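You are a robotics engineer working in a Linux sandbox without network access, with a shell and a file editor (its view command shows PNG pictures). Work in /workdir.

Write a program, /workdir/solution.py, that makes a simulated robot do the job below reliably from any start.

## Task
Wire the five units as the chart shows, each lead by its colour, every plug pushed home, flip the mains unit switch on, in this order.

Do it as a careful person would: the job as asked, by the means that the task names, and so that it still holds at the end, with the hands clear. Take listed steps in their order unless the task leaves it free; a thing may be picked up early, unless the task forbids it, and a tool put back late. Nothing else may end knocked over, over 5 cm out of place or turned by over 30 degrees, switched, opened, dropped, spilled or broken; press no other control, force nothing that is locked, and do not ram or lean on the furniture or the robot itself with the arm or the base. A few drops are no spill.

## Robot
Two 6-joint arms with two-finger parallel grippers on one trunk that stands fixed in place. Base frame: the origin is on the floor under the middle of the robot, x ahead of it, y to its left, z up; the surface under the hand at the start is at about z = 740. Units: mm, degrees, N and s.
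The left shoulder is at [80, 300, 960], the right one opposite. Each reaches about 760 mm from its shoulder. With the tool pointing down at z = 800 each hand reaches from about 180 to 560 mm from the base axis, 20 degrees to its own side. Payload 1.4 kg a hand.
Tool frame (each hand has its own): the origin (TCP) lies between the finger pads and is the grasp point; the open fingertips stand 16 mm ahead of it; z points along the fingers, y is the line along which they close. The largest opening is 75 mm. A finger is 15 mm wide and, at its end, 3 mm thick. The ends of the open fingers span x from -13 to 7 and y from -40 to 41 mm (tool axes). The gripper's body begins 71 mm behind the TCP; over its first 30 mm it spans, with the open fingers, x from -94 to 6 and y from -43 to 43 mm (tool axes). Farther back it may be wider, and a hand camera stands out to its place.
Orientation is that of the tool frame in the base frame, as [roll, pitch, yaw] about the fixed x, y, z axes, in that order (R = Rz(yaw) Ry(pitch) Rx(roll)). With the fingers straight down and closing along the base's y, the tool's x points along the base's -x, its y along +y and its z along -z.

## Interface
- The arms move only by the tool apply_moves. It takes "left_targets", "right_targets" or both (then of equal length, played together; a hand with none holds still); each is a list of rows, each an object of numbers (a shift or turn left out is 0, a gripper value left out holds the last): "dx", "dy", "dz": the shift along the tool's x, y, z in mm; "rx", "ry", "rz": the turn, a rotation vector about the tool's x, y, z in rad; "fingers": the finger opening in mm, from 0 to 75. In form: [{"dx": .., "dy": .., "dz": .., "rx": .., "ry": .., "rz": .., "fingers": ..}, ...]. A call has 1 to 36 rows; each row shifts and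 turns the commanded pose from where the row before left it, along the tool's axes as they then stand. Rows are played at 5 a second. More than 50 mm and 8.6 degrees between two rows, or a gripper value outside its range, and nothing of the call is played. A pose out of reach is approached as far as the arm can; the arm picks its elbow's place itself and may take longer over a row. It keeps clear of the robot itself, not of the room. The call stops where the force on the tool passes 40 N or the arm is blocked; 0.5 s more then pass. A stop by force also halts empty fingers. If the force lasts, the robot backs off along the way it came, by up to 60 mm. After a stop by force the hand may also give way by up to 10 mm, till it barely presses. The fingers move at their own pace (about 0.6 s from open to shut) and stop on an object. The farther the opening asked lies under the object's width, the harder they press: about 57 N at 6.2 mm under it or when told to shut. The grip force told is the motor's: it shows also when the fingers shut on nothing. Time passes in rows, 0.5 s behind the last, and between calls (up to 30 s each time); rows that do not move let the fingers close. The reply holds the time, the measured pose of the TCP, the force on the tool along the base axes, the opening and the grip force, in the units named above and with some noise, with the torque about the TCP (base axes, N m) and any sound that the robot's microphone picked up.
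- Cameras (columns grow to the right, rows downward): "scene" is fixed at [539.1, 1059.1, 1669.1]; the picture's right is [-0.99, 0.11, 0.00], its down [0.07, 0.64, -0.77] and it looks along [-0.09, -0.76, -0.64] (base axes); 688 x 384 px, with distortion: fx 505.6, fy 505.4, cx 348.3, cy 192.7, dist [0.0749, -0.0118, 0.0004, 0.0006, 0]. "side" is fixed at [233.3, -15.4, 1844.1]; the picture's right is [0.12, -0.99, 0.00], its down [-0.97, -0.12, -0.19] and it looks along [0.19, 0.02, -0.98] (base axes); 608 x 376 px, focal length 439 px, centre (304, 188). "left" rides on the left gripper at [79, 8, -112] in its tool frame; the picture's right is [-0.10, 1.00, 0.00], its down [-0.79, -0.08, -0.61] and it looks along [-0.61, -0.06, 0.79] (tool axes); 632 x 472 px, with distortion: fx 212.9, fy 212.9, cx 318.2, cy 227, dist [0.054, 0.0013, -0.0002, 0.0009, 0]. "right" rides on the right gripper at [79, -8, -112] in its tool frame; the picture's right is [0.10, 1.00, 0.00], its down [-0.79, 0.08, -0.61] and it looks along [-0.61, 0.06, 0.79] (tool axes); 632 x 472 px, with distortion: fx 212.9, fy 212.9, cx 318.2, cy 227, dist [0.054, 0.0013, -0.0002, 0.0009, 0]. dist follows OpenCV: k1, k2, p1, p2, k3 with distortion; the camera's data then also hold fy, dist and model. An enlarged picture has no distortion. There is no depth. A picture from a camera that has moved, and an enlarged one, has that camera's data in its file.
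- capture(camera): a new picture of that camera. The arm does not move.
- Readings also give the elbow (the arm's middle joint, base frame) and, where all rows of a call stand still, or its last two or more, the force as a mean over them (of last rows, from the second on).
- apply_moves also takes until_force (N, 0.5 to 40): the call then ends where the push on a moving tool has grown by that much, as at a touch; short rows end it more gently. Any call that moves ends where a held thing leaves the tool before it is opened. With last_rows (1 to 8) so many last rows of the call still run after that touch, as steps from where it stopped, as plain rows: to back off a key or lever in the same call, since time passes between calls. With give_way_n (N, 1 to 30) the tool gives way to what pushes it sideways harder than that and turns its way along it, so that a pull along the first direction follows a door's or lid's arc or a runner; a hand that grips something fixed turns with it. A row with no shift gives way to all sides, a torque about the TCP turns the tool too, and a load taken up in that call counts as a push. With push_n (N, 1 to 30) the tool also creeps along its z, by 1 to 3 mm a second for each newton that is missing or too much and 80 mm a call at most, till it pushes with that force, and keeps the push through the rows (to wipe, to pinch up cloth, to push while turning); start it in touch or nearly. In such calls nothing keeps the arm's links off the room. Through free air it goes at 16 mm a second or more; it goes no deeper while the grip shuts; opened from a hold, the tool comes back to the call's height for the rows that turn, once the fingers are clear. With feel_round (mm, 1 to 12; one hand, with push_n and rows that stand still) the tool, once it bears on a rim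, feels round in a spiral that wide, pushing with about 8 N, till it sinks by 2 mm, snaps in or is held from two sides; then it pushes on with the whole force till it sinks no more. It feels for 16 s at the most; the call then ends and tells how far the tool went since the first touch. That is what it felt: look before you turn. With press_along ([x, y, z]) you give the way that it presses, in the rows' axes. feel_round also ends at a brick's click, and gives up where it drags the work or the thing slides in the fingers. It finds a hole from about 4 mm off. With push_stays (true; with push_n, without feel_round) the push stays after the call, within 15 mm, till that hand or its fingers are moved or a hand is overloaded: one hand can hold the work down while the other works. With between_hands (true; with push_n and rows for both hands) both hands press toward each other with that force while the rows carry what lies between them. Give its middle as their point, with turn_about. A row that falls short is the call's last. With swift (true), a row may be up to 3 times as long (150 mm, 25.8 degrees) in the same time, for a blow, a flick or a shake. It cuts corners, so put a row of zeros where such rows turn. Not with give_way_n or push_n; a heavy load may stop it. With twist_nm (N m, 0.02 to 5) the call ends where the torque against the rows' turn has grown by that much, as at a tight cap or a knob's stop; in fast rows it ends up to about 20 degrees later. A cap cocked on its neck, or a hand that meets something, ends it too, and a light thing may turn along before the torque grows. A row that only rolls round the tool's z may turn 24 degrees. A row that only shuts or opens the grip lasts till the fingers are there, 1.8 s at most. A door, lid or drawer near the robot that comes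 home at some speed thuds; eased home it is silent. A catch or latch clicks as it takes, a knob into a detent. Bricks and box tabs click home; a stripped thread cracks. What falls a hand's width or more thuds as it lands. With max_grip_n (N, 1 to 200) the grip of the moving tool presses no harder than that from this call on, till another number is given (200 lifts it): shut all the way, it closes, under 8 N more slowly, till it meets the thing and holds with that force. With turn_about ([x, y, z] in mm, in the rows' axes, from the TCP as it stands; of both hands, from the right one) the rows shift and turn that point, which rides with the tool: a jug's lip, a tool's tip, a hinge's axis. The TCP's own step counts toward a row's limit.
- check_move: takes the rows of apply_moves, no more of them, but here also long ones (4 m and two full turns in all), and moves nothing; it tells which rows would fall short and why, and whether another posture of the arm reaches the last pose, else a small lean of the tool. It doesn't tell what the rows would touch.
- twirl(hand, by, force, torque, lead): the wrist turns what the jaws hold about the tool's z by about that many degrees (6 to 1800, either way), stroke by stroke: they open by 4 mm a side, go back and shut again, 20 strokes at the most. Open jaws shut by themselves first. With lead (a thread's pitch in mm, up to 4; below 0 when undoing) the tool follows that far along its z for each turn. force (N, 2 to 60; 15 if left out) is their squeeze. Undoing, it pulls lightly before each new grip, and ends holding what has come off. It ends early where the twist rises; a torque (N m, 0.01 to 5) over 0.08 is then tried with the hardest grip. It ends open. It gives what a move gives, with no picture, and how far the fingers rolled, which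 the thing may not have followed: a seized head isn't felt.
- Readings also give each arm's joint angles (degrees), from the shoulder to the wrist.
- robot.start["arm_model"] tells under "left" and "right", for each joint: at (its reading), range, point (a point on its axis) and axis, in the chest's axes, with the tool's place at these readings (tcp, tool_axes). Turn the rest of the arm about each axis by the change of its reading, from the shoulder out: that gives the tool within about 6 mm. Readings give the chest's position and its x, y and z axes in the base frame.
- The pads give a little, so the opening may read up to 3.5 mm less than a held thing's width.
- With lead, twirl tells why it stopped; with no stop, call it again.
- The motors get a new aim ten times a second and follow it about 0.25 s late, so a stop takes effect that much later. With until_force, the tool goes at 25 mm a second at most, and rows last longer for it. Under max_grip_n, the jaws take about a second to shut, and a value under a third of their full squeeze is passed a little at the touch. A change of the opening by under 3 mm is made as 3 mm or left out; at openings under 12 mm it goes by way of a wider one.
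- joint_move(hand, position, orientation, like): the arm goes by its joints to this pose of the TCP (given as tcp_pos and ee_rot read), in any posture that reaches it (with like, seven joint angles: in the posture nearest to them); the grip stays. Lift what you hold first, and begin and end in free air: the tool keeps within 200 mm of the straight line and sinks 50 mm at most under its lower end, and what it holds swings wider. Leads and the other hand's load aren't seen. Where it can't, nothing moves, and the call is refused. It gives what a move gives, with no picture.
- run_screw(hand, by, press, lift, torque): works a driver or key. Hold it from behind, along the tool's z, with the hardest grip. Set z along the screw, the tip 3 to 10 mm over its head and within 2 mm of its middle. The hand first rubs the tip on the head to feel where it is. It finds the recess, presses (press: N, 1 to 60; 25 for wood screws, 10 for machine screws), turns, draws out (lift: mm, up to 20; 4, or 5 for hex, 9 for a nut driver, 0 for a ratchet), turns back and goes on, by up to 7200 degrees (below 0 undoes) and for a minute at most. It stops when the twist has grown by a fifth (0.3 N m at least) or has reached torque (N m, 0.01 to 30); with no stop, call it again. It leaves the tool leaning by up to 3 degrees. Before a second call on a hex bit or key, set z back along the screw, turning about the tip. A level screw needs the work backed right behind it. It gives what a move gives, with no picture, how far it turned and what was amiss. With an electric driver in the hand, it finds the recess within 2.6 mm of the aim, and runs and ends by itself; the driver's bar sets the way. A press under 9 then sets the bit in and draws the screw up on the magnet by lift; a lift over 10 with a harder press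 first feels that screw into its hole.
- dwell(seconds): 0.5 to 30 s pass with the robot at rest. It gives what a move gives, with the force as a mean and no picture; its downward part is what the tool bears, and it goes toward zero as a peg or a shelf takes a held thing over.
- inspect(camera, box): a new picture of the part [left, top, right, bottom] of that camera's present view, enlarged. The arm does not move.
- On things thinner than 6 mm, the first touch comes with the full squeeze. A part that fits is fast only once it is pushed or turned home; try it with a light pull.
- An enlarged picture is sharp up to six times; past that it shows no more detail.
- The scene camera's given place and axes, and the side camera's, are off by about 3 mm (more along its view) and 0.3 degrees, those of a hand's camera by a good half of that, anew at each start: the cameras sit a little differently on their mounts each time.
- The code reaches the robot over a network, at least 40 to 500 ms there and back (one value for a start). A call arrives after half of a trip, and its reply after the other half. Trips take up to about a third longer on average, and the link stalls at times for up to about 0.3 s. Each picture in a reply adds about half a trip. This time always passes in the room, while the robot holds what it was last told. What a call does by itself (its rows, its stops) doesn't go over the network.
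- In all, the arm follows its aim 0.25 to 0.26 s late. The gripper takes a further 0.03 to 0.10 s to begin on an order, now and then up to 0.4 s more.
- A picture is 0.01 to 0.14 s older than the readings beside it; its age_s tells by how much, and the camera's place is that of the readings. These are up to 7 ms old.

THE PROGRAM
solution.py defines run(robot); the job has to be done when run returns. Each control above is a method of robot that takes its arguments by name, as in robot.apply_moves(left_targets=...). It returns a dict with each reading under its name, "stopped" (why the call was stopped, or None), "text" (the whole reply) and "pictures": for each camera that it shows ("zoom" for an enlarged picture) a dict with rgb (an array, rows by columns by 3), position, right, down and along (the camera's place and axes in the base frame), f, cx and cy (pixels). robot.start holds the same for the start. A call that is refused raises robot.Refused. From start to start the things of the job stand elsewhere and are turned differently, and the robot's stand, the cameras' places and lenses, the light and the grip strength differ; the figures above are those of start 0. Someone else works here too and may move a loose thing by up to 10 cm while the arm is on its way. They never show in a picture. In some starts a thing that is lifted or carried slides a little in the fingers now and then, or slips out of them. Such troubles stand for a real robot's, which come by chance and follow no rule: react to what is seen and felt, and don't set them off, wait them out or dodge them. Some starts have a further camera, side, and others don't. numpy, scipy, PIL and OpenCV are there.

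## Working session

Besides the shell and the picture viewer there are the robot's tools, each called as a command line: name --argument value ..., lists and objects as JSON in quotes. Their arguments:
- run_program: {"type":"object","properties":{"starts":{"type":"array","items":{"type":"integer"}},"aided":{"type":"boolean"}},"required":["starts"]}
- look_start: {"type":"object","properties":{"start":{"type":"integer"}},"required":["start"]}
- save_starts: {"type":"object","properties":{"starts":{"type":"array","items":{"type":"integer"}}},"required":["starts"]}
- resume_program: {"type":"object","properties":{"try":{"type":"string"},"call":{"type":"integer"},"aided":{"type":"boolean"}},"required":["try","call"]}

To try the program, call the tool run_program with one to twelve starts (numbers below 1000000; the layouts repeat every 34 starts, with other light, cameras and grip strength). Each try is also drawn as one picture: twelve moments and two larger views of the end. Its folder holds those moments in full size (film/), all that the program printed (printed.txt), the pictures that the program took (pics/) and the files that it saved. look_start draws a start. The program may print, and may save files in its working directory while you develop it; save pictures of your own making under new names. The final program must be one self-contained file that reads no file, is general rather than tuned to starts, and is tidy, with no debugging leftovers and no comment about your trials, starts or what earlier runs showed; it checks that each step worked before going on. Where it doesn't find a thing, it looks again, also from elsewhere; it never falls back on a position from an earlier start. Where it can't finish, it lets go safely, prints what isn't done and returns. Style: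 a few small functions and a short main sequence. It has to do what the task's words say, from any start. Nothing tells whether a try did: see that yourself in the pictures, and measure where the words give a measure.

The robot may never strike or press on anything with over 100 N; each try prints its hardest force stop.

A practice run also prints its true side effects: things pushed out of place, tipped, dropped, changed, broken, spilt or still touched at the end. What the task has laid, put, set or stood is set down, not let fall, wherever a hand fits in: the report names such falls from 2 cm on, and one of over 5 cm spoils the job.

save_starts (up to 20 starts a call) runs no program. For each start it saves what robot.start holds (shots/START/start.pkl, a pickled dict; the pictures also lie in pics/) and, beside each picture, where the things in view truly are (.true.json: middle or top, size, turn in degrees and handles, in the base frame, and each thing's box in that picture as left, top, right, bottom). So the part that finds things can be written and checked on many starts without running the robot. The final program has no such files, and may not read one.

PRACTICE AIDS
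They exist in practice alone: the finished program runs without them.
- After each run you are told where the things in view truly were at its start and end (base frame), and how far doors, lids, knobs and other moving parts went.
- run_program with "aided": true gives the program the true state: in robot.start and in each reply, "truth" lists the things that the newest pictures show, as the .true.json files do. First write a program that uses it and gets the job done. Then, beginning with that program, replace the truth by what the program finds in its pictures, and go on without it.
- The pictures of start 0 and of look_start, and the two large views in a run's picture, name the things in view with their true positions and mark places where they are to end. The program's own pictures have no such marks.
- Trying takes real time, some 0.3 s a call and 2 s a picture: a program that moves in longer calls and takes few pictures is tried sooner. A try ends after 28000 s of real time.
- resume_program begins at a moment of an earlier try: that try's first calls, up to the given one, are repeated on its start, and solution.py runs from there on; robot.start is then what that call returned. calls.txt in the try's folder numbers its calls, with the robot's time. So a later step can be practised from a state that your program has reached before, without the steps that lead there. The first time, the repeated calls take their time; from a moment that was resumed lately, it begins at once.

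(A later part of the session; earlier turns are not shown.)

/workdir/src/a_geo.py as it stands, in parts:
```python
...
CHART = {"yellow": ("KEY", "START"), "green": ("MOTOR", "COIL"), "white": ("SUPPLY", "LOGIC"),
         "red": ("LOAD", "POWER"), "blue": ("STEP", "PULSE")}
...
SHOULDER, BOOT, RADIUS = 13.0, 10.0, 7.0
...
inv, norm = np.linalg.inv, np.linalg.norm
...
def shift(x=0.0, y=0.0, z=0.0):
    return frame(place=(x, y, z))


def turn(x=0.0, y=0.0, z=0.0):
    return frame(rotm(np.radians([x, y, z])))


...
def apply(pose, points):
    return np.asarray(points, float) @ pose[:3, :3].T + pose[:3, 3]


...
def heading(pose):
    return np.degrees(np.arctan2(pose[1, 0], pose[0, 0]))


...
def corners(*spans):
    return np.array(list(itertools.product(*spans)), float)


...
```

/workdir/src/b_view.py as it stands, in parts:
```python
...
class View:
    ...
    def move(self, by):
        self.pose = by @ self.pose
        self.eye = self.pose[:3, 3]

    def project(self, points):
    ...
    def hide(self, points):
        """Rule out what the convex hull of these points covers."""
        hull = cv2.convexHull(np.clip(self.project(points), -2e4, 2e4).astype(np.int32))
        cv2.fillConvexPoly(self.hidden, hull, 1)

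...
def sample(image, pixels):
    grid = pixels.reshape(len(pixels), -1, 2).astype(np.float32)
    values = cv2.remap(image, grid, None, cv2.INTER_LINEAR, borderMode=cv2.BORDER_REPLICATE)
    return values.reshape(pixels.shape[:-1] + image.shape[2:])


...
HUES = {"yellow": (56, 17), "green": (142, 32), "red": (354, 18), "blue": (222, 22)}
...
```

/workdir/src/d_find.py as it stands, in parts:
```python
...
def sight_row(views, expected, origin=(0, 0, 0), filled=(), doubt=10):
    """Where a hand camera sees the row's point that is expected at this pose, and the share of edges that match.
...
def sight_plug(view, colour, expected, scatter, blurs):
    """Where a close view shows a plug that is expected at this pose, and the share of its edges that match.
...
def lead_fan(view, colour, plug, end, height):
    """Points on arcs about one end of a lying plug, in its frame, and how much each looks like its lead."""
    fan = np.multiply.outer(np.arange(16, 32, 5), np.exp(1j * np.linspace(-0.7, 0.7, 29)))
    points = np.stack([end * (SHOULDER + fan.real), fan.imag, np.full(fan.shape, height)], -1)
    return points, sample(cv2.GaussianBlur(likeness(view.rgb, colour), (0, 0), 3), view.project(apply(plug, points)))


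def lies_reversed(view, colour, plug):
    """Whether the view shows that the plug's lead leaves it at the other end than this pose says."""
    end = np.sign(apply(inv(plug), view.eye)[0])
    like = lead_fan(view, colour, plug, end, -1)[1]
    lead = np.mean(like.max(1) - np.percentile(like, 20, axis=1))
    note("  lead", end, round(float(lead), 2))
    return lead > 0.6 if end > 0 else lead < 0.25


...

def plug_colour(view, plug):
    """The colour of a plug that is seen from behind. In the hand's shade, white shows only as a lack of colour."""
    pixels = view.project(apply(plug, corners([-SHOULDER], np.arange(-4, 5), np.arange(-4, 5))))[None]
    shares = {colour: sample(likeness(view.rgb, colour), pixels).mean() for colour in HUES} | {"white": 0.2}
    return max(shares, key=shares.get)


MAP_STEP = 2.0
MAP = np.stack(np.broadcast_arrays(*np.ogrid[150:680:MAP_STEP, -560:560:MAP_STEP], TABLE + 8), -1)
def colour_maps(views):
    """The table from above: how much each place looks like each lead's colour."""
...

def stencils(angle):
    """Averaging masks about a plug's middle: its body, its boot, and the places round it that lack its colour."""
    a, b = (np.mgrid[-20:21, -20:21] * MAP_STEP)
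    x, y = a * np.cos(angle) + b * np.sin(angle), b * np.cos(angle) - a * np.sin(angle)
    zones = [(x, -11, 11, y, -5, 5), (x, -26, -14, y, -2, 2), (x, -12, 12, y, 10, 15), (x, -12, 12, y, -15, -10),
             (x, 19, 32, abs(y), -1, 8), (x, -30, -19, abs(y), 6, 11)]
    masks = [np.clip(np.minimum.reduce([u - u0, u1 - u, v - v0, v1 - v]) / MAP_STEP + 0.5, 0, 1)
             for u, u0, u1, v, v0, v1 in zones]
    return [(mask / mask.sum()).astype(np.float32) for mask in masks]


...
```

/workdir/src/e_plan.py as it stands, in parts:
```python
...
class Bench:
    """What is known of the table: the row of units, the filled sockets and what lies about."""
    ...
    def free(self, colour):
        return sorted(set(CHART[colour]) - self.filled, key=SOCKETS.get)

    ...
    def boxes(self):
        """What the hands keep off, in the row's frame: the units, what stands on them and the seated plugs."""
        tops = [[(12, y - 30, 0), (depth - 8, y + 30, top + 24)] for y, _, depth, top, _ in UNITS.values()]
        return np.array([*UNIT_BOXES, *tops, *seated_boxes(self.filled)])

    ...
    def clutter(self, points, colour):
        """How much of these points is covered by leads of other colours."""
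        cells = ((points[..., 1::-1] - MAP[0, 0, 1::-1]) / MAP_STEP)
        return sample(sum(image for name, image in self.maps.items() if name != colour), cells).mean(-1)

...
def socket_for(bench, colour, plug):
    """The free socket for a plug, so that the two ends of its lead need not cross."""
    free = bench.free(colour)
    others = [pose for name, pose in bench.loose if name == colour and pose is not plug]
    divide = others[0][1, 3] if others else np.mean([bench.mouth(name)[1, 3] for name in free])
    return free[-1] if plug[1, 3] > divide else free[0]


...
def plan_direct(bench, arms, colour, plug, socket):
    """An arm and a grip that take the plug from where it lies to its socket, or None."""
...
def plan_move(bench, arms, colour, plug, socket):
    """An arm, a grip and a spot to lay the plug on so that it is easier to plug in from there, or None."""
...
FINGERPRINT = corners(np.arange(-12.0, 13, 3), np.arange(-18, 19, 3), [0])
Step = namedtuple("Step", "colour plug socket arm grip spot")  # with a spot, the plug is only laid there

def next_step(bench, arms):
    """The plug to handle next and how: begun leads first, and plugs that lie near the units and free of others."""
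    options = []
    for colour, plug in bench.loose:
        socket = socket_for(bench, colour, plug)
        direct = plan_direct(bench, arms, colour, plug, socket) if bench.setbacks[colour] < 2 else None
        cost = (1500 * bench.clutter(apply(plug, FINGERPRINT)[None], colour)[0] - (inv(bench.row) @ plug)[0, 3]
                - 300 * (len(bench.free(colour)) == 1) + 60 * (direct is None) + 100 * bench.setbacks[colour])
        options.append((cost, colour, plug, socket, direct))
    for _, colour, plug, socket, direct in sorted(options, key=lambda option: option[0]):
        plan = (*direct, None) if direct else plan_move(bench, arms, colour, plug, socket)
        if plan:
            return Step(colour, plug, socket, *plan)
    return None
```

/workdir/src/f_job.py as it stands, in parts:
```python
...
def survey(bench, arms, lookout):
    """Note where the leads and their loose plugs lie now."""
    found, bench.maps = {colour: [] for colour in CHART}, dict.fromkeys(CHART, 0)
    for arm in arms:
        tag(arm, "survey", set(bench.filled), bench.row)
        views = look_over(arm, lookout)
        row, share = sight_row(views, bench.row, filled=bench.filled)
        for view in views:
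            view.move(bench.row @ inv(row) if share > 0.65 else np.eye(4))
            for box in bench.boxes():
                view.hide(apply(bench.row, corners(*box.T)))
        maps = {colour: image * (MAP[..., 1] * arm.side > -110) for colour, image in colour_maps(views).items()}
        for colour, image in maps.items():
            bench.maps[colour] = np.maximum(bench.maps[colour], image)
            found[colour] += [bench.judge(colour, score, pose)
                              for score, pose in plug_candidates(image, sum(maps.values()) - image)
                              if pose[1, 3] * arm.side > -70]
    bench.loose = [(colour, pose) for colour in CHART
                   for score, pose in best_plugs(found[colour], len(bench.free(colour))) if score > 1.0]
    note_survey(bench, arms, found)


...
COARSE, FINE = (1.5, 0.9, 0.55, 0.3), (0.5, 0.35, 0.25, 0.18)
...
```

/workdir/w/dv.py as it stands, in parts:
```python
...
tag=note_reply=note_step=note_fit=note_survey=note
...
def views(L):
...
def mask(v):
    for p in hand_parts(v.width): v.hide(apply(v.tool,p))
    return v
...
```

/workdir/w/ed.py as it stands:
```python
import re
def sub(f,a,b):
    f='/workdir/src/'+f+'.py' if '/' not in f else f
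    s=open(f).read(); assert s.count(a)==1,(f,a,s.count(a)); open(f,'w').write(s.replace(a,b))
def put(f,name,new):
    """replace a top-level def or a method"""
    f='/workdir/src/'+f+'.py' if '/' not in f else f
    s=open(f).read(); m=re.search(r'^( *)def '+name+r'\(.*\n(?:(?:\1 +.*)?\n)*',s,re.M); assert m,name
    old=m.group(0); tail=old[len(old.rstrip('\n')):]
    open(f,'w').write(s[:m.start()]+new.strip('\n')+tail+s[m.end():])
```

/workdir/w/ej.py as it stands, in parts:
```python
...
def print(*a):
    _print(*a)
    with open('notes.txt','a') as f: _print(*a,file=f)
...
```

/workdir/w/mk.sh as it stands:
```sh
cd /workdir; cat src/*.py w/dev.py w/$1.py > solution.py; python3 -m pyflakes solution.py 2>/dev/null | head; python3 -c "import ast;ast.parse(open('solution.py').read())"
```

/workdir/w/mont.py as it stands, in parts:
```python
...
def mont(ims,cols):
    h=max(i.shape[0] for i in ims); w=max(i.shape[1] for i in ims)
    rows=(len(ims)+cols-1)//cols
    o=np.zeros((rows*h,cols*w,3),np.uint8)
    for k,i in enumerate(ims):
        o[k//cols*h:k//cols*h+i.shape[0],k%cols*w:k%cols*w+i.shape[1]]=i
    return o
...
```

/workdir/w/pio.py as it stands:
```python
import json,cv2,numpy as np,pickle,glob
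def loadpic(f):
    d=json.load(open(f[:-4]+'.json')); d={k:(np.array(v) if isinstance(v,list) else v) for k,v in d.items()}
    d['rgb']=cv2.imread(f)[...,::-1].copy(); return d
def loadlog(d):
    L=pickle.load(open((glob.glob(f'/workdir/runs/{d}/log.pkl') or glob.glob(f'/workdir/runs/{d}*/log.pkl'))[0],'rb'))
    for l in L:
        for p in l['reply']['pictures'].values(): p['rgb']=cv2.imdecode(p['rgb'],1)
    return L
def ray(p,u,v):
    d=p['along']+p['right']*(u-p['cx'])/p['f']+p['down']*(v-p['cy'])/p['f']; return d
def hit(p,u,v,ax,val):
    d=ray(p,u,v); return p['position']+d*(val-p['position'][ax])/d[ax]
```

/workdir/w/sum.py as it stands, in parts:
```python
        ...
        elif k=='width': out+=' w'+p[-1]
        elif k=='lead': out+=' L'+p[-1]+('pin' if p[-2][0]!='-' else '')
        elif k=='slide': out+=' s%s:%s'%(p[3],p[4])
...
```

View /workdir/w/m.png

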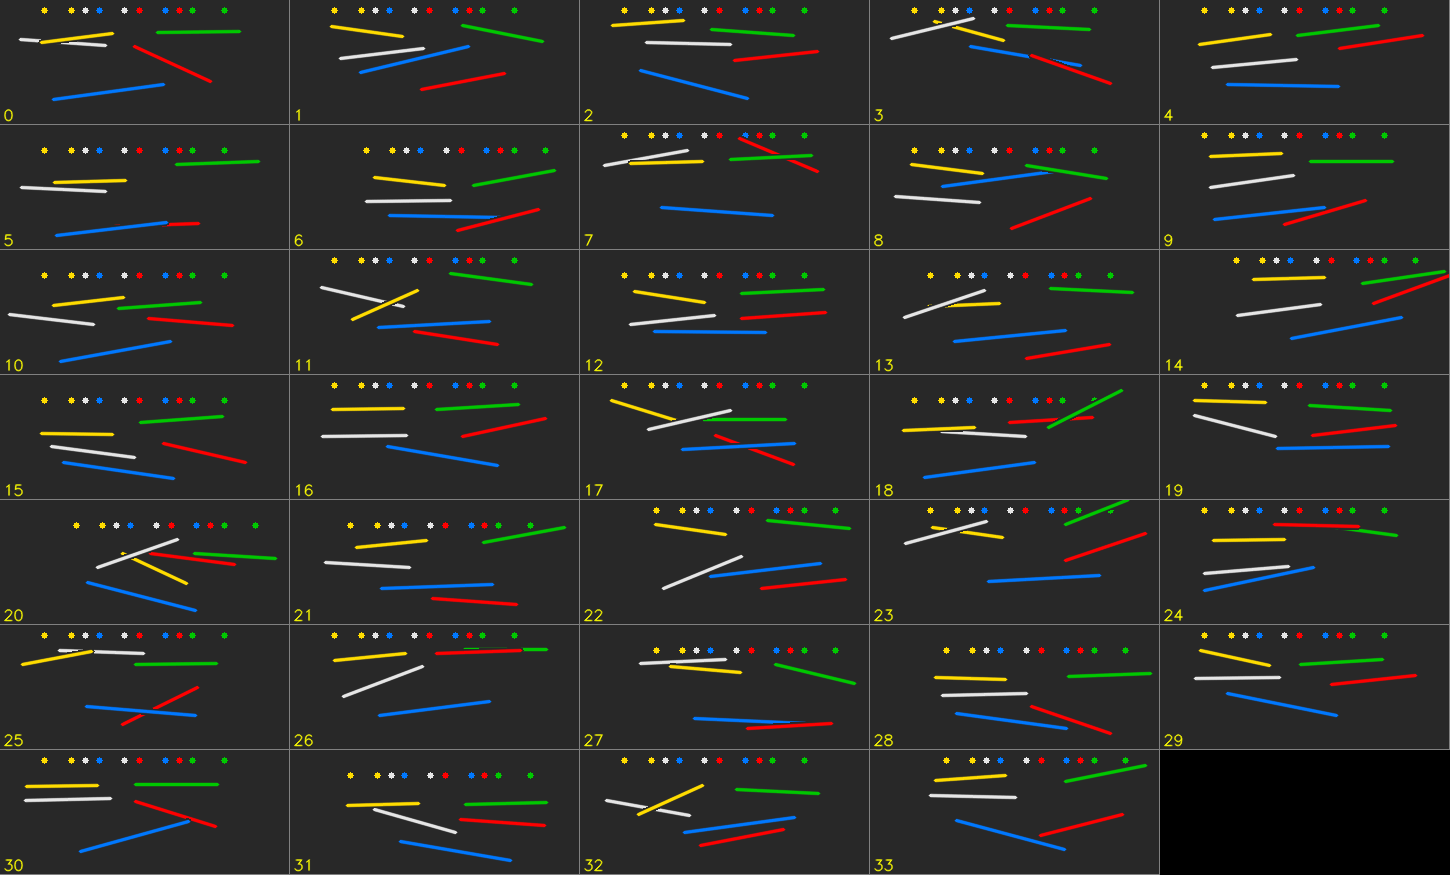

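```bash
cd /workdir && cat > w/ov.py <<'E'
from dv import *
def cuts(maps,th=.45,k=5):
    out=[]
    for up,lo in itertools.permutations(maps,2):
        n,labels,stats,_=cv2.connectedComponentsWithStats((maps[lo]>th).astype(np.uint8),connectivity=4)
        near=cv2.dilate((maps[up]>th).astype(np.uint8),np.ones((k,k),np.uint8))>0
        if sum(stats[l,4]>12 for l in np.unique(labels[near]) if l)>1: out.append(up[0]+'>'+lo[0])
    return out
ims=[]
for run in sys.argv[1:]:
    L=loadlog(run); V=[v for v in views(L) if v.tag[:1]==('survey',)][:4]; res=[]; tot=0
    for pair in (V[:2],V[2:]):
        _,filled,row=pair[0].tag; b=Bench(row); b.filled=filled
        for v in pair: mask(v)
        r,share=sight_row(pair,row,filled=filled)
        for v in pair:
            v.move(row@inv(r))
            for box in b.boxes(): v.hide(apply(row,corners(*box.T)))
        side=1 if pair[0].hand=='left' else -1
        maps={c:m*(MAP[...,1]*side>-110) for c,m in colour_maps(pair).items()}
        res.append(cuts(maps))
        col={'yellow':(0,220,255),'green':(0,200,0),'white':(230,230,230),'red':(0,0,255),'blue':(255,120,0)}
        tot=tot+sum(maps[c][...,None]*col[c] for c in CHART)*(MAP[...,1:2]*side>0)
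    print(run,res)
    im=np.clip(tot,0,255).astype(np.uint8)[190:20:-1,510:50:-1].copy(); cv2.putText(im,run[4:]+str(res).replace("'",''),(3,165),0,.45,(0,255,255),1,cv2.LINE_AA); ims.append(im)
cv2.imwrite('w/m.png',mont(ims,3))
E
python3 w/ov.py 018_start{2,3,5,6,7,10,14,18} 019_start{4,8,9,12,13,15,16,17} 016_start0 016_start1 >/dev/null
cat > w/hc3.py <<'E'
from dv import *
C={c:[] for c in CHART}
for run in sys.argv[1:]:
    L=loadlog(run)
    for v in views(L):
        if v.tag[:1]==('held',) and v.call=='inspect':
            _,colour,grip=v.tag; e=v.tool@inv(grip)
            plug,share=sight_plug(v,colour,e,(3,1.5,2,5,3,1.5),FINE)
            px=v.project(apply(plug,corners([-SHOULDER],np.arange(-4,5),np.arange(-4,5))))[None]
            m=np.median(sample(v.rgb.astype(np.float32),px)[0],0); h=cv2.cvtColor(m[None,None]/255,cv2.COLOR_RGB2HSV)[0,0]
            C[colour].append((*h,*m))
pickle.dump(C,open('w/hc3.pkl','wb'))
for c,v in C.items():
    v=np.array(v); v[:,0]=(v[:,0]+60)%360-60; print(c,len(v),'hue',np.sort(v[:,0])[[0,1,2,len(v)//2,-3,-2,-1]].round(),'sat',np.sort(v[:,1])[[0,1,2,len(v)//2,-3,-2,-1]].round(2),'val',np.sort(v[:,2])[[0,1,len(v)//2,-1]].round(2))
    if c=='white': print(v[np.argsort(-v[:,1])[:5]].round(2))
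E
python3 w/hc3.py 018_start{2,3,5,6,7,10,14,18} 019_start{4,8,9,12,13,15,16,17}
```

```text
yellow 35 hue [39. 40. 42. 50. 54. 55. 56.] sat [0.83 0.83 0.83 0.89 0.95 0.95 0.95] val [0.21 0.22 0.31 0.56]
green 36 hue [120. 121. 121. 135. 144. 144. 145.] sat [0.63 0.66 0.66 0.74 0.77 0.79 0.83] val [0.06 0.06 0.16 0.34]
white 32 hue [  4.  23.  23. 190. 203. 203. 254.] sat [0.01 0.01 0.04 0.1  0.19 0.2  0.32] val [0.16 0.17 0.33 0.74]
[[ 22.96   0.32   0.16  40.48  32.48  27.52]
 [ 38.37   0.2    0.2   50.65  46.97  40.44]
 [196.2    0.19   0.48  98.83 116.2  122.62]
 [ 23.5    0.18   0.24  62.03  55.19  50.78]
 [ 26.16   0.18   0.17  43.86  39.45  36.04]]
red 34 hue [ -1.   0.   0.   3.   4.   4. 138.] sat [0.68 0.71 0.71 0.8  0.88 0.89 0.93] val [0.09 0.15 0.24 0.4 ]
blue 36 hue [220. 220. 220. 222. 228. 228. 228.] sat [0.74 0.74 0.75 0.79 0.85 0.87 0.9 ] val [0.06 0.07 0.24 0.46]
```

View /workdir/w/m.png

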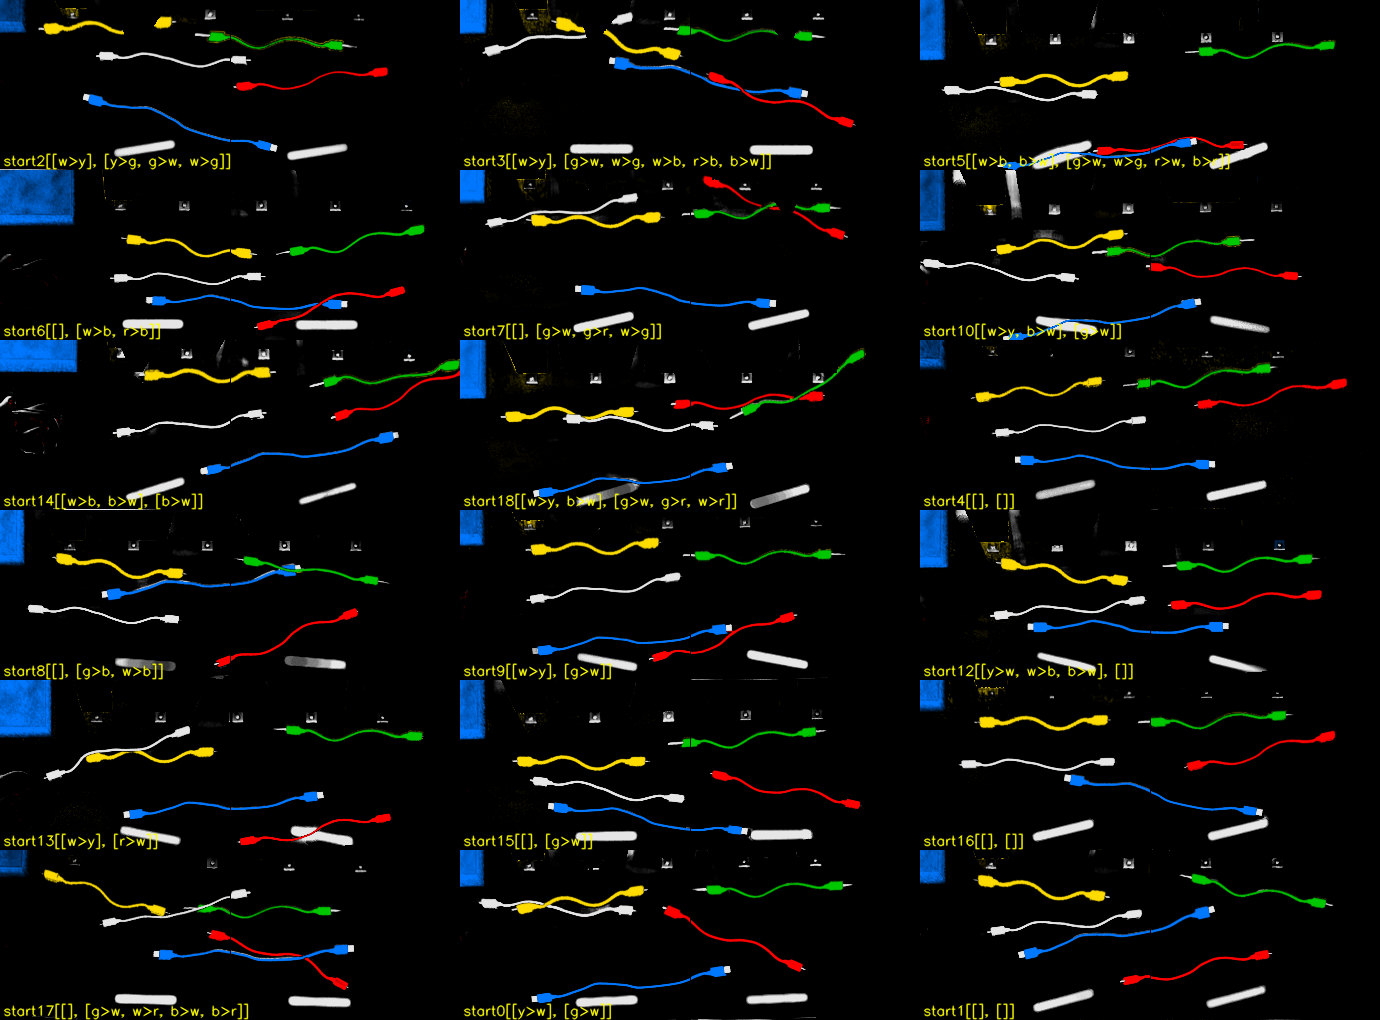

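```bash
cd /workdir && cat > /tmp/p3.py <<'E'
import sys; sys.path.insert(0,'/workdir/w')
from ed import *
put('d_find','plug_colour','''
def plug_colour(view, plug):
    """The colour of a plug that is seen from behind, however deep in the hand's shade."""
    pixels = view.project(apply(plug, corners([-SHOULDER], np.arange(-4, 5), np.arange(-4, 5))))[None]
    rgb = np.median(sample(view.rgb.astype(np.float32), pixels), 1, keepdims=True)
    hue, tint, _ = cv2.cvtColor(rgb / 255, cv2.COLOR_RGB2HSV)[0, 0]
    return min(HUES, key=lambda colour: abs((hue - HUES[colour][0] + 180) % 360 - 180)) if tint > 0.48 else "white"
''')
put('d_find','lies_reversed','''
def lies_reversed(view, colour, plug):
    """Whether the view shows a lead at the end of the plug where this pose has its pin, and none at the other."""
    front, back = (np.mean(like.max(1) - np.percentile(like, 20, axis=1))
                   for _, like in (lead_fan(view, colour, plug, end, -1) for end in (1, -1)))
    note("  lead", round(float(front), 2), round(float(back), 2))
    return front > 0.6 and back < 0.25
''')
sub('d_find','''def stencils(angle):''','''def map_pixels(points):
    return (points[..., 1::-1] - MAP[0, 0, 1::-1]) / MAP_STEP


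def crossed_leads(maps, loose):
    """The colours of the leads that another loose lead lies across, so that its map shows them cut in two."""
    parts = {}
    for colour, pose in loose:
        labels = cv2.connectedComponents((maps[colour] > 0.45).astype(np.uint8), connectivity=4)[1]
        on_plug = sample(labels.astype(np.float32), map_pixels(apply(pose, corners((-18, -9, 0), [0], [0]))).round()[None])
        parts[colour] = np.maximum(parts.get(colour, 0), labels * np.isin(labels, on_plug))
    beside = {colour: cv2.dilate((part > 0).astype(np.uint8), np.ones((5, 5))) > 0 for colour, part in parts.items()}
    cuts = {(upper, lower) for upper, lower in itertools.permutations(parts, 2)
            if len(set(parts[lower][beside[upper]]) - {0}) > 1}
    return {lower for upper, lower in cuts if (lower, upper) not in cuts}


def stencils(angle):''')
sub('e_plan','''        cells = ((points[..., 1::-1] - MAP[0, 0, 1::-1]) / MAP_STEP)
        return sample(sum(image for name, image in self.maps.items() if name != colour), cells).mean(-1)''','''        return sample(sum(image for name, image in self.maps.items() if name != colour), map_pixels(points)).mean(-1)''')
put('e_plan','next_step','''
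def next_step(bench, arms):
    """The plug to handle next and how. So that leads don't tangle, one that lies under another waits for it;
    begun leads come first, then plugs that lie near the units and free of others."""
    options, crossed = [], crossed_leads(bench.maps, bench.loose)
    note("crossed", crossed) if crossed else None
    for colour, plug in bench.loose:
        socket = socket_for(bench, colour, plug)
        direct = plan_direct(bench, arms, colour, plug, socket) if bench.setbacks[colour] < 2 else None
        cost = (1500 * bench.clutter(apply(plug, FINGERPRINT)[None], colour)[0] - (inv(bench.row) @ plug)[0, 3]
                + 500 * (colour in crossed) - 300 * (len(bench.free(colour)) == 1)
                + 60 * (direct is None) + 100 * bench.setbacks[colour])
        options.append((cost, colour, plug, socket, direct))
    for _, colour, plug, socket, direct in sorted(options, key=lambda option: option[0]):
        plan = (*direct, None) if direct else plan_move(bench, arms, colour, plug, socket)
        if plan:
            return Step(colour, plug, socket, *plan)
    return None
''')
sub('f_job','''        maps = {colour: image * (MAP[..., 1] * arm.side > -110) for colour, image in colour_maps(views).items()}
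        for colour, image in maps.items():
            bench.maps[colour] = np.maximum(bench.maps[colour], image)''','''        maps = {colour: image * (MAP[..., 1] * arm.side > -110) for colour, image in colour_maps(views).items()}
        for colour, image in maps.items():
            bench.maps[colour] = np.maximum(bench.maps[colour], image * (MAP[..., 1] * arm.side >= 0))''')
sub('/workdir/w/sum.py',"""out+=' L'+p[-1]+('pin' if p[-2][0]!='-' else '')""","""out+=' L%s/%s'%(p[-2],p[-1]) if float(p[-2])>.3 or float(p[-1])<.4 else ''""")
E
python3 /tmp/p3.py && sh w/mk.sh ej && cat > w/ov2.py <<'E'
from dv import *
class A: pass
for run in sys.argv[1:]:
    L=loadlog(run); V=[v for v in views(L) if v.tag[:1]==('survey',)]; out=''
    for k in range(0,min(len(V),4*int(os.environ.get('N',1))),4):
        Q=[V[k:k+2],V[k+2:k+4]]; _,filled,row=V[k].tag; b=Bench(row); b.filled=filled
        def look_over(arm,lookout): return [mask(v) for v in Q.pop(0)]
        arms=[A(),A()]; arms[0].side,arms[1].side=1,-1
        survey(b,arms,None); out+=' %d:%s'%(len(b.loose),''.join(c[0] for c in crossed_leads(b.maps,b.loose)))
    print(run,out,flush=True)
E
sed -i '1s/^/import os\n/' w/ov2.py; N=5 python3 w/ov2.py 018_start{2,3,5,6,7,10,14,18} 019_start{4,8,9,12,13,15,16,17} 016_start0 016_start1 012_start11 2>&1 | tail -22
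cat > w/rv.py <<'E'
from dv import *
R=[]
def note(*a):
    if a[0]=='  lead': R.append((a[1],a[2],run[-7:],v.i,colour))
for run in sys.argv[1:]:
    L=loadlog(run); last=-9
    for v in views(L):
        if v.tag[:1]==('hover',) and v.call=='inspect':
            if v.i-last>3:
                _,colour,plug,grip=v.tag; seen,share=sight_plug(v,colour,plug,(10,10,5,5,3,8),COARSE)
                if share>.6: lies_reversed(v,colour,shift(*seen[:3,3])@turn(z=heading(seen)))
            last=v.i
print(len(R),[r for r in R if r[0]>.4 and r[1]<.6])
print('front>.6',sum(r[0]>.6 for r in R),'back<.25',sum(r[1]<.25 for r in R))
E
python3 w/rv.py 019_start{16,17} 018_start{3,14,5}
```

```text
Traceback (most recent call last):
  File "/workdir/w/ov2.py", line 10, in <module>
    survey(b,arms,None); out+=' %d:%s'%(len(b.loose),''.join(c[0] for c in crossed_leads(b.maps,b.loose)))
    ~~~~~~^^^^^^^^^^^^^
  File "/workdir/src/f_job.py", line 50, in survey
    views = look_over(arm, lookout)
  File "/workdir/src/f_job.py", line 20, in look_over
    arm.travel(station(arm, *lookout))
    ^^^^^^^^^^
AttributeError: 'A' object has no attribute 'travel'
0 []
front>.6 0 back<.25 0
```

```bash
cd /workdir && sed -i 's/        def look_over(arm,lookout): return \(.*\)/        survey.__globals__["look_over"]=lambda arm,lookout: \1/' w/ov2.py && sed -i 's/^for run in sys.argv/lies_reversed.__globals__["note"]=note\nfor run in sys.argv/' w/rv.py && N=5 python3 w/ov2.py 018_start{2,3,5,6,7,10,14,18} 019_start{4,8,9,12,13,15,16,17} 016_start0 016_start1 2>&1 | tail -22;  python3 w/rv.py 019_start{16,17} 018_start{3,14,5}
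```

```text
018_start2  10: 9: 8: 8: 7:
018_start3  10:b 10:b 10:b 9:b 8:b
018_start5  10:r 9:r 9:r 8:r 7:r
018_start6  10:b 9:b 8:b 7:b 6:b
018_start7  10: 9:y 8: 8:r 7:
018_start10  10: 9: 8: 7: 6:
018_start14  10: 10: 9: 8: 8:
018_start18  10:ry 10:y 9:y 8:y 7:w
019_start4  10: 9:g 8: 7: 6:
019_start8  10: 9:b 8: 7: 6:
019_start9  10: 9: 8: 7: 6:
019_start12  10: 9: 8: 7: 6:
019_start13  10:y 9: 9: 8: 7:
019_start15  10: 9: 8: 7: 7:
019_start16  10: 9: 8: 7: 7:
019_start17  10:r 10:r 10:r 10:r 9:
016_start0  10:w 9:w 8: 7: 6:
016_start1  10: 9: 8: 7: 6:
120 [(1.0, 0.5, 'start16', 343, 'white'), (0.99, 0.0, 'start16', 358, 'white'), (0.58, 0.35, 'start16', 373, 'white'), (0.99, 0.0, 'start16', 410, 'white'), (1.0, 0.09, 'start17', 892, 'white')]
front>.6 10 back<.25 9
```

run_program --starts '[17,19,20,22,23,24,25,26]' --aided true

```text
start 17: the program ran to its end; ended at 1797 s after 1079 calls; force stops 3, the hardest at 47 N; side effects: none; picture: runs/020_start17/film.png
truly, at the start (base frame, mm): yellow lead middle [445.0, 256.0, 744.0]; yellow plug middle [478.0, 364.0, 747.0], turned -17.0 degrees; yellow plug middle [412.0, 147.0, 747.0], turned 163.0 degrees; green lead middle [418.0, -63.0, 744.0]; green plug middle [418.0, 68.0, 747.0], turned 0.0 degrees; green plug middle [419.0, -194.0, 747.0], turned -180.0 degrees; white lead middle [410.0, 112.0, 749.0]; white plug middle [385.0, 246.0, 747.0], turned 13.0 degrees; white plug middle [447.0, -16.0, 747.0], turned -167.0 degrees; red lead middle [328.0, -98.0, 743.0]; red plug middle [365.0, 31.0, 747.0], turned -12.0 degrees; red plug middle [274.0, -220.0, 747.0], turned 153.0 degrees; blue lead middle [327.0, -44.0, 744.0]; blue plug middle [323.0, 135.0, 747.0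], turned -1.0 degrees; blue plug middle [341.0, -221.0, 747.0], turned -174.0 degrees; mains unit switch middle [573.0, 49.0, 828.0], slid to 0.0 (shut 0.0, open 18.0)
truly, at the end (base frame, mm): yellow lead middle [457.0, 269.0, 769.0]; yellow plug middle [517.0, 320.0, 780.0], turned -91.0 degrees; yellow plug middle [517.0, 234.0, 780.0], turned -90.0 degrees; green lead middle [452.0, -196.0, 772.0]; green plug middle [525.0, -154.0, 780.0], turned -90.0 degrees; green plug middle [525.0, -255.0, 780.0], turned -90.0 degrees; white lead middle [414.0, 140.0, 756.0]; white plug middle [514.0, 190.0, 780.0], turned -91.0 degrees; white plug middle [444.0, 73.0, 747.0], turned -89.0 degrees; red lead middle [449.0, -36.0, 772.0]; red plug middle [515.0, 16.0, 780.0], turned -90.0 degrees; red plug middle [515.0, -110.0, 780.0], turned -90.0 degrees; blue lead middle [457.0, 60.0, 768.0]; blue plug middle [516.0, 146.0, 780.0], turned -90.0 degrees; blue plug middle [516.0, -65.0, 780.0], turned -92.0 degrees; mains unit switch middle [573.0, 49.0, 828.0], slid to 0.0 (shut 0.0, open 18.0)
truly, parts that move: mains unit switch slides from 0 (shut) to 18 (open) mm: 0 at the start, 0 to 0 on the way, 0 at the end
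white lead: the plug did not go in
white lead: the plug did not go in
white lead: the plug did not go in
white lead: no plug where one was seen
white lead: no plug where one was seen
white lead: the plug lies the other way round
white lead: the plug lies the other way round
white lead: the plug lies the other way round
white lead: the fingers did not close on the plug
white lead: no plug where one was seen
white lead: no plug where one was seen
white lead: no plug where one was seen
white lead: no plug where one was seen
white lead: no plug where one was seen
white lead: no plug where one was seen
white lead: no plug where one was seen
white lead: no plug where one was seen
white lead: no plug where one was seen
white lead: no plug where one was seen
white lead: no plug where one was seen
white lead: no plug where one was seen
Not done: no plug is home in LOGIC, and the switch is left off.
real 1937

start 19: the program ran to its end; ended at 812 s after 441 calls; force stops 0; side effects: none; picture: runs/020_start19/film.png
truly, at the start (base frame, mm): yellow lead middle [474.0, 239.0, 744.0]; yellow plug middle [478.0, 353.0, 747.0], turned -2.0 degrees; yellow plug middle [471.0, 126.0, 747.0], turned 178.0 degrees; green lead middle [456.0, -144.0, 744.0]; green plug middle [464.0, -13.0, 747.0], turned -4.0 degrees; green plug middle [448.0, -275.0, 747.0], turned 176.0 degrees; white lead middle [396.0, 225.0, 743.0]; white plug middle [430.0, 355.0, 747.0], turned -14.0 degrees; white plug middle [363.0, 94.0, 747.0], turned 166.0 degrees; red lead middle [383.0, -157.0, 743.0]; red plug middle [365.0, -24.0, 747.0], turned 7.0 degrees; red plug middle [400.0, -291.0, 747.0], turned -173.0 degrees; blue lead middle [328.0, -89.0, 743.0]; blue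 plug middle [324.0, 89.0, 747.0], turned 1.0 degrees; blue plug middle [330.0, -267.0, 747.0], turned -179.0 degrees; mains unit switch middle [573.0, 49.0, 828.0], slid to 0.0 (shut 0.0, open 18.0)
truly, at the end (base frame, mm): yellow lead middle [454.0, 270.0, 771.0]; yellow plug middle [517.0, 320.0, 780.0], turned -90.0 degrees; yellow plug middle [516.0, 234.0, 780.0], turned -90.0 degrees; green lead middle [453.0, -194.0, 773.0]; green plug middle [525.0, -154.0, 780.0], turned -90.0 degrees; green plug middle [525.0, -255.0, 780.0], turned -90.0 degrees; white lead middle [446.0, 121.0, 770.0]; white plug middle [514.0, 190.0, 780.0], turned -90.0 degrees; white plug middle [515.0, 64.0, 780.0], turned -90.0 degrees; red lead middle [446.0, -40.0, 770.0]; red plug middle [515.0, 16.0, 780.0], turned -90.0 degrees; red plug middle [514.0, -110.0, 780.0], turned -90.0 degrees; blue lead middle [437.0, 31.0, 771.0]; blue plug middle [516.0, 146.0, 781.0], turned -89.0 degrees; blue plug middle [516.0, -66.0, 780.0], turned -91.0 degrees; mains unit switch middle [573.0, 31.0, 828.0], slid to 18.0 (shut 0.0, open 18.0)
truly, parts that move: mains unit switch slides from 0 (shut) to 18 (open) mm: 0 at the start, 0 to 18 on the way, 18 at the end
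All plugs are home and the switch is on.
real 856

start 20: the program ran to its end; ended at 973 s after 473 calls; force stops 1, the hardest at 40 N; side effects: none; picture: runs/020_start20/film.png
truly, at the start (base frame, mm): yellow lead middle [340.0, -30.0, 744.0]; yellow plug middle [388.0, 73.0, 747.0], turned -25.0 degrees; yellow plug middle [293.0, -133.0, 747.0], turned 155.0 degrees; green lead middle [381.0, -288.0, 744.0]; green plug middle [390.0, -157.0, 747.0], turned -4.0 degrees; green plug middle [372.0, -418.0, 747.0], turned 176.0 degrees; white lead middle [383.0, 22.0, 751.0]; white plug middle [343.0, 151.0, 747.0], turned 20.0 degrees; white plug middle [433.0, -103.0, 747.0], turned -160.0 degrees; red lead middle [372.0, -152.0, 743.0]; red plug middle [390.0, -19.0, 747.0], turned -8.0 degrees; red plug middle [354.0, -286.0, 747.0], turned 172.0 degrees; blue lead middle [253.0, 12.0, 743.0]; blue plug middle [297.0, 184.0, 747.0], turned -15.0 degrees; blue plug middle [207.0, -161.0, 747.0], turned 165.0 degrees; mains unit switch middle [523.0, -51.0, 828.0], slid to 0.0 (shut 0.0, open 18.0)
truly, at the end (base frame, mm): yellow lead middle [403.0, 170.0, 774.0]; yellow plug middle [466.0, 220.0, 780.0], turned -90.0 degrees; yellow plug middle [467.0, 134.0, 780.0], turned -90.0 degrees; green lead middle [400.0, -298.0, 771.0]; green plug middle [474.0, -254.0, 780.0], turned -90.0 degrees; green plug middle [475.0, -355.0, 780.0], turned -90.0 degrees; white lead middle [429.0, 48.0, 788.0]; white plug middle [463.0, 91.0, 779.0], turned -92.0 degrees; white plug middle [464.0, -35.0, 780.0], turned -92.0 degrees; red lead middle [399.0, -136.0, 767.0]; red plug middle [464.0, -84.0, 779.0], turned -90.0 degrees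; red plug middle [464.0, -210.0, 779.0], turned -90.0 degrees; blue lead middle [386.0, -66.0, 766.0]; blue plug middle [466.0, 46.0, 780.0], turned -90.0 degrees; blue plug middle [466.0, -166.0, 780.0], turned -90.0 degrees; mains unit switch middle [523.0, -69.0, 828.0], slid to 18.0 (shut 0.0, open 18.0)
truly, parts that move: mains unit switch slides from 0 (shut) to 18 (open) mm: 0 at the start, 0 to 18 on the way, 18 at the end
yellow lead: the plug was held back on its way
All plugs are home and the switch is on.
real 995

start 22: the program ran to its end; ended at 732 s after 431 calls; force stops 0; side effects: none; picture: runs/020_start22/film.png
truly, at the start (base frame, mm): yellow lead middle [465.0, 112.0, 744.0]; yellow plug middle [481.0, 224.0, 747.0], turned -8.0 degrees; yellow plug middle [450.0, -1.0, 747.0], turned 172.0 degrees; green lead middle [482.0, -267.0, 744.0]; green plug middle [495.0, -136.0, 747.0], turned -6.0 degrees; green plug middle [470.0, -397.0, 747.0], turned 174.0 degrees; white lead middle [328.0, 72.0, 743.0]; white plug middle [278.0, 197.0, 747.0], turned 22.0 degrees; white plug middle [378.0, -53.0, 747.0], turned -158.0 degrees; red lead middle [292.0, -252.0, 743.0]; red plug middle [278.0, -118.0, 747.0], turned 6.0 degrees; red plug middle [306.0, -386.0, 747.0], turned -174.0 degrees; blue lead middle [337.0, -129.0, 743.0]; blue plug middle [315.0, 47.0, 747.0], turned 7.0 degrees; blue plug middle [358.0, -306.0, 747.0], turned -173.0 degrees; mains unit switch middle [573.0, -51.0, 828.0], slid to 0.0 (shut 0.0, open 18.0)
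truly, at the end (base frame, mm): yellow lead middle [456.0, 166.0, 775.0]; yellow plug middle [517.0, 220.0, 780.0], turned -90.0 degrees; yellow plug middle [517.0, 134.0, 780.0], turned -90.0 degrees; green lead middle [450.0, -298.0, 771.0]; green plug middle [524.0, -254.0, 780.0], turned -90.0 degrees; green plug middle [524.0, -355.0, 780.0], turned -90.0 degrees; white lead middle [447.0, 19.0, 771.0]; white plug middle [514.0, 90.0, 780.0], turned -90.0 degrees; white plug middle [515.0, -36.0, 780.0], turned -90.0 degrees; red lead middle [445.0, -140.0, 775.0]; red plug middle [514.0, -84.0, 781.0], turned -90.0 degrees; red plug middle [514.0, -210.0, 780.0], turned -90.0 degrees; blue lead middle [435.0, -65.0, 770.0]; blue plug middle [516.0, 46.0, 780.0], turned -90.0 degrees; blue plug middle [515.0, -165.0, 780.0], turned -92.0 degrees; mains unit switch middle [573.0, -69.0, 828.0], slid to 18.0 (shut 0.0, open 18.0)
truly, parts that move: mains unit switch slides from 0 (shut) to 18 (open) mm: 0 at the start, 0 to 18 on the way, 18 at the end
All plugs are home and the switch is on.
real 802

start 23: the program ran to its end; ended at 899 s after 483 calls; force stops 0; side effects: none; picture: runs/020_start23/film.png
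truly, at the start (base frame, mm): yellow lead middle [456.0, 151.0, 744.0]; yellow plug middle [472.0, 263.0, 747.0], turned -8.0 degrees; yellow plug middle [440.0, 39.0, 747.0], turned 172.0 degrees; green lead middle [519.0, -291.0, 747.0]; green plug middle [482.0, -163.0, 747.0], turned 21.0 degrees; green plug middle [580.0, -404.0, 747.0], turned -155.0 degrees; white lead middle [458.0, 222.0, 745.0]; white plug middle [422.0, 352.0, 747.0], turned 15.0 degrees; white plug middle [492.0, 91.0, 747.0], turned -167.0 degrees; red lead middle [410.0, -289.0, 743.0]; red plug middle [368.0, -161.0, 747.0], turned 18.0 degrees; red plug middle [453.0, -417.0, 747.0], turned -162.0 degrees; blue lead middle [309.0, -92.0, 743.0]; blue plug middle [298.0, 86.0, 747.0], turned 3.0 degrees; blue plug middle [320.0, -270.0, 747.0], turned -177.0 degrees; mains unit switch middle [573.0, -1.0, 828.0], slid to 0.0 (shut 0.0, open 18.0)
truly, at the end (base frame, mm): yellow lead middle [453.0, 221.0, 773.0]; yellow plug middle [517.0, 270.0, 780.0], turned -90.0 degrees; yellow plug middle [516.0, 184.0, 780.0], turned -90.0 degrees; green lead middle [452.0, -258.0, 770.0]; green plug middle [525.0, -204.0, 780.0], turned -90.0 degrees; green plug middle [525.0, -305.0, 780.0], turned -90.0 degrees; white lead middle [448.0, 67.0, 770.0]; white plug middle [515.0, 140.0, 780.0], turned -90.0 degrees; white plug middle [515.0, 14.0, 780.0], turned -90.0 degrees; red lead middle [446.0, -90.0, 770.0]; red plug middle [515.0, -34.0, 780.0], turned -90.0 degrees; red plug middle [514.0, -160.0, 780.0], turned -90.0 degrees; blue lead middle [435.0, -16.0, 771.0]; blue plug middle [516.0, 96.0, 781.0], turned -90.0 degrees; blue plug middle [516.0, -116.0, 780.0], turned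 -91.0 degrees; mains unit switch middle [573.0, -19.0, 828.0], slid to 18.0 (shut 0.0, open 18.0)
truly, parts that move: mains unit switch slides from 0 (shut) to 18 (open) mm: 0 at the start, 0 to 18 on the way, 18 at the end
All plugs are home and the switch is on.
real 931

start 24: the program ran to its end; ended at 901 s after 494 calls; force stops 0; side effects: none; picture: runs/020_start24/film.png
truly, at the start (base frame, mm): yellow lead middle [431.0, 178.0, 744.0]; yellow plug middle [429.0, 292.0, 747.0], turned 1.0 degrees; yellow plug middle [433.0, 65.0, 747.0], turned -179.0 degrees; green lead middle [462.0, -164.0, 743.0]; green plug middle [482.0, -35.0, 747.0], turned -8.0 degrees; green plug middle [445.0, -294.0, 747.0], turned 172.0 degrees; white lead middle [337.0, 187.0, 743.0]; white plug middle [326.0, 321.0, 747.0], turned 4.0 degrees; white plug middle [347.0, 53.0, 747.0], turned -176.0 degrees; red lead middle [471.0, -35.0, 746.0]; red plug middle [483.0, 98.0, 747.0], turned -2.0 degrees; red plug middle [475.0, -171.0, 747.0], turned 178.0 degrees; blue lead middle [308.0, 147.0, 743.0]; blue plug middle [271.0, 321.0, 747.0], turned 12.0 degrees; blue plug middle [345.0, -28.0, 747.0], turned -168.0 degrees; mains unit switch middle [573.0, 49.0, 828.0], slid to 0.0 (shut 0.0, open 18.0)
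truly, at the end (base frame, mm): yellow lead middle [456.0, 266.0, 774.0]; yellow plug middle [516.0, 320.0, 780.0], turned -90.0 degrees; yellow plug middle [517.0, 234.0, 780.0], turned -90.0 degrees; green lead middle [452.0, -194.0, 773.0]; green plug middle [525.0, -154.0, 780.0], turned -90.0 degrees; green plug middle [524.0, -255.0, 780.0], turned -90.0 degrees; white lead middle [449.0, 117.0, 769.0]; white plug middle [515.0, 190.0, 780.0], turned -90.0 degrees; white plug middle [514.0, 64.0, 779.0], turned -90.0 degrees; red lead middle [446.0, -61.0, 778.0]; red plug middle [514.0, 16.0, 780.0], turned -89.0 degrees; red plug middle [514.0, -110.0, 781.0], turned -89.0 degrees; blue lead middle [435.0, 33.0, 772.0]; blue plug middle [516.0, 145.0, 780.0], turned -88.0 degrees; blue plug middle [516.0, -66.0, 780.0], turned -90.0 degrees; mains unit switch middle [573.0, 31.0, 828.0], slid to 18.0 (shut 0.0, open 18.0)
truly, parts that move: mains unit switch slides from 0 (shut) to 18 (open) mm: 0 at the start, 0 to 18 on the way, 18 at the end
All plugs are home and the switch is on.
real 922

start 25: the program ran to its end; ended at 796 s after 430 calls; force stops 0; side effects: none; picture: runs/020_start25/film.png
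truly, at the start (base frame, mm): yellow lead middle [454.0, 282.0, 744.0]; yellow plug middle [435.0, 393.0, 747.0], turned 10.0 degrees; yellow plug middle [474.0, 170.0, 747.0], turned -170.0 degrees; green lead middle [436.0, -99.0, 744.0]; green plug middle [434.0, 32.0, 747.0], turned 0.0 degrees; green plug middle [437.0, -230.0, 747.0], turned -180.0 degrees; white lead middle [476.0, 140.0, 743.0]; white plug middle [478.0, 274.0, 747.0], turned -2.0 degrees; white plug middle [468.0, 5.0, 747.0], turned 178.0 degrees; red lead middle [304.0, -46.0, 743.0]; red plug middle [241.0, 72.0, 747.0], turned 27.0 degrees; red plug middle [360.0, -167.0, 747.0], turned -159.0 degrees; blue lead middle [288.0, 13.0, 744.0]; blue plug middle [298.0, 187.0, 747.0], turned 3.0 degrees; blue plug middle [272.0, -162.0, 747.0], turned -178.0 degrees; mains unit switch middle [573.0, 49.0, 828.0], slid to 0.0 (shut 0.0, open 18.0)
truly, at the end (base frame, mm): yellow lead middle [455.0, 270.0, 772.0]; yellow plug middle [517.0, 320.0, 780.0], turned -90.0 degrees; yellow plug middle [517.0, 234.0, 780.0], turned -90.0 degrees; green lead middle [453.0, -194.0, 774.0]; green plug middle [525.0, -154.0, 780.0], turned -90.0 degrees; green plug middle [525.0, -255.0, 780.0], turned -91.0 degrees; white lead middle [446.0, 121.0, 768.0]; white plug middle [515.0, 190.0, 780.0], turned -90.0 degrees; white plug middle [514.0, 64.0, 780.0], turned -90.0 degrees; red lead middle [446.0, -40.0, 773.0]; red plug middle [515.0, 16.0, 780.0], turned -90.0 degrees; red plug middle [514.0, -110.0, 780.0], turned -90.0 degrees; blue lead middle [435.0, 33.0, 768.0]; blue plug middle [515.0, 145.0, 780.0], turned -88.0 degrees; blue plug middle [516.0, -66.0, 780.0], turned -90.0 degrees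; mains unit switch middle [573.0, 31.0, 828.0], slid to 18.0 (shut 0.0, open 18.0)
truly, parts that move: mains unit switch slides from 0 (shut) to 18 (open) mm: 0 at the start, 0 to 18 on the way, 18 at the end
All plugs are home and the switch is on.
real 837

start 26: the program ran to its end; ended at 1430 s after 785 calls; force stops 1, the hardest at 40 N; side effects: none; picture: runs/020_start26/film.png
truly, at the start (base frame, mm): yellow lead middle [458.0, 209.0, 744.0]; yellow plug middle [448.0, 322.0, 747.0], turned 5.0 degrees; yellow plug middle [469.0, 96.0, 747.0], turned -175.0 degrees; green lead middle [482.0, -225.0, 744.0]; green plug middle [481.0, -95.0, 747.0], turned 0.0 degrees; green plug middle [483.0, -356.0, 747.0], turned 179.0 degrees; white lead middle [379.0, 167.0, 743.0]; white plug middle [332.0, 293.0, 747.0], turned 21.0 degrees; white plug middle [427.0, 41.0, 747.0], turned -159.0 degrees; red lead middle [476.0, -138.0, 744.0]; red plug middle [470.0, -4.0, 747.0], turned 3.0 degrees; red plug middle [480.0, -272.0, 747.0], turned -180.0 degrees; blue lead middle [294.0, 2.0, 743.0]; blue plug middle [272.0, 178.0, 747.0], turned 7.0 degrees; blue plug middle [315.0, -175.0, 747.0], turned -173.0 degrees; mains unit switch middle [573.0, 49.0, 828.0], slid to 0.0 (shut 0.0, open 18.0)
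truly, at the end (base frame, mm): yellow lead middle [456.0, 267.0, 774.0]; yellow plug middle [515.0, 320.0, 781.0], turned -91.0 degrees; yellow plug middle [517.0, 234.0, 780.0], turned -90.0 degrees; green lead middle [454.0, -197.0, 772.0]; green plug middle [525.0, -154.0, 780.0], turned -90.0 degrees; green plug middle [524.0, -255.0, 780.0], turned -90.0 degrees; white lead middle [448.0, 117.0, 771.0]; white plug middle [514.0, 190.0, 780.0], turned -91.0 degrees; white plug middle [515.0, 64.0, 780.0], turned -90.0 degrees; red lead middle [452.0, -45.0, 762.0]; red plug middle [514.0, 16.0, 780.0], turned -90.0 degrees; red plug middle [514.0, -109.0, 779.0], turned -92.0 degrees; blue lead middle [457.0, 12.0, 786.0]; blue plug middle [516.0, 145.0, 780.0], turned -88.0 degrees; blue plug middle [516.0, -67.0, 781.0], turned -88.0 degrees; mains unit switch middle [573.0, 31.0, 828.0], slid to 18.0 (shut 0.0, open 18.0)
truly, parts that move: mains unit switch slides from 0 (shut) to 18 (open) mm: 0 at the start, 0 to 18 on the way, 18 at the end
green lead: the plug lies the other way round
green lead: the plug was held back on its way
green lead: the fingers hold another plug
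green lead: the fingers hold another plug
green lead: the fingers hold another plug
All plugs are home and the switch is on.
real 1591
```

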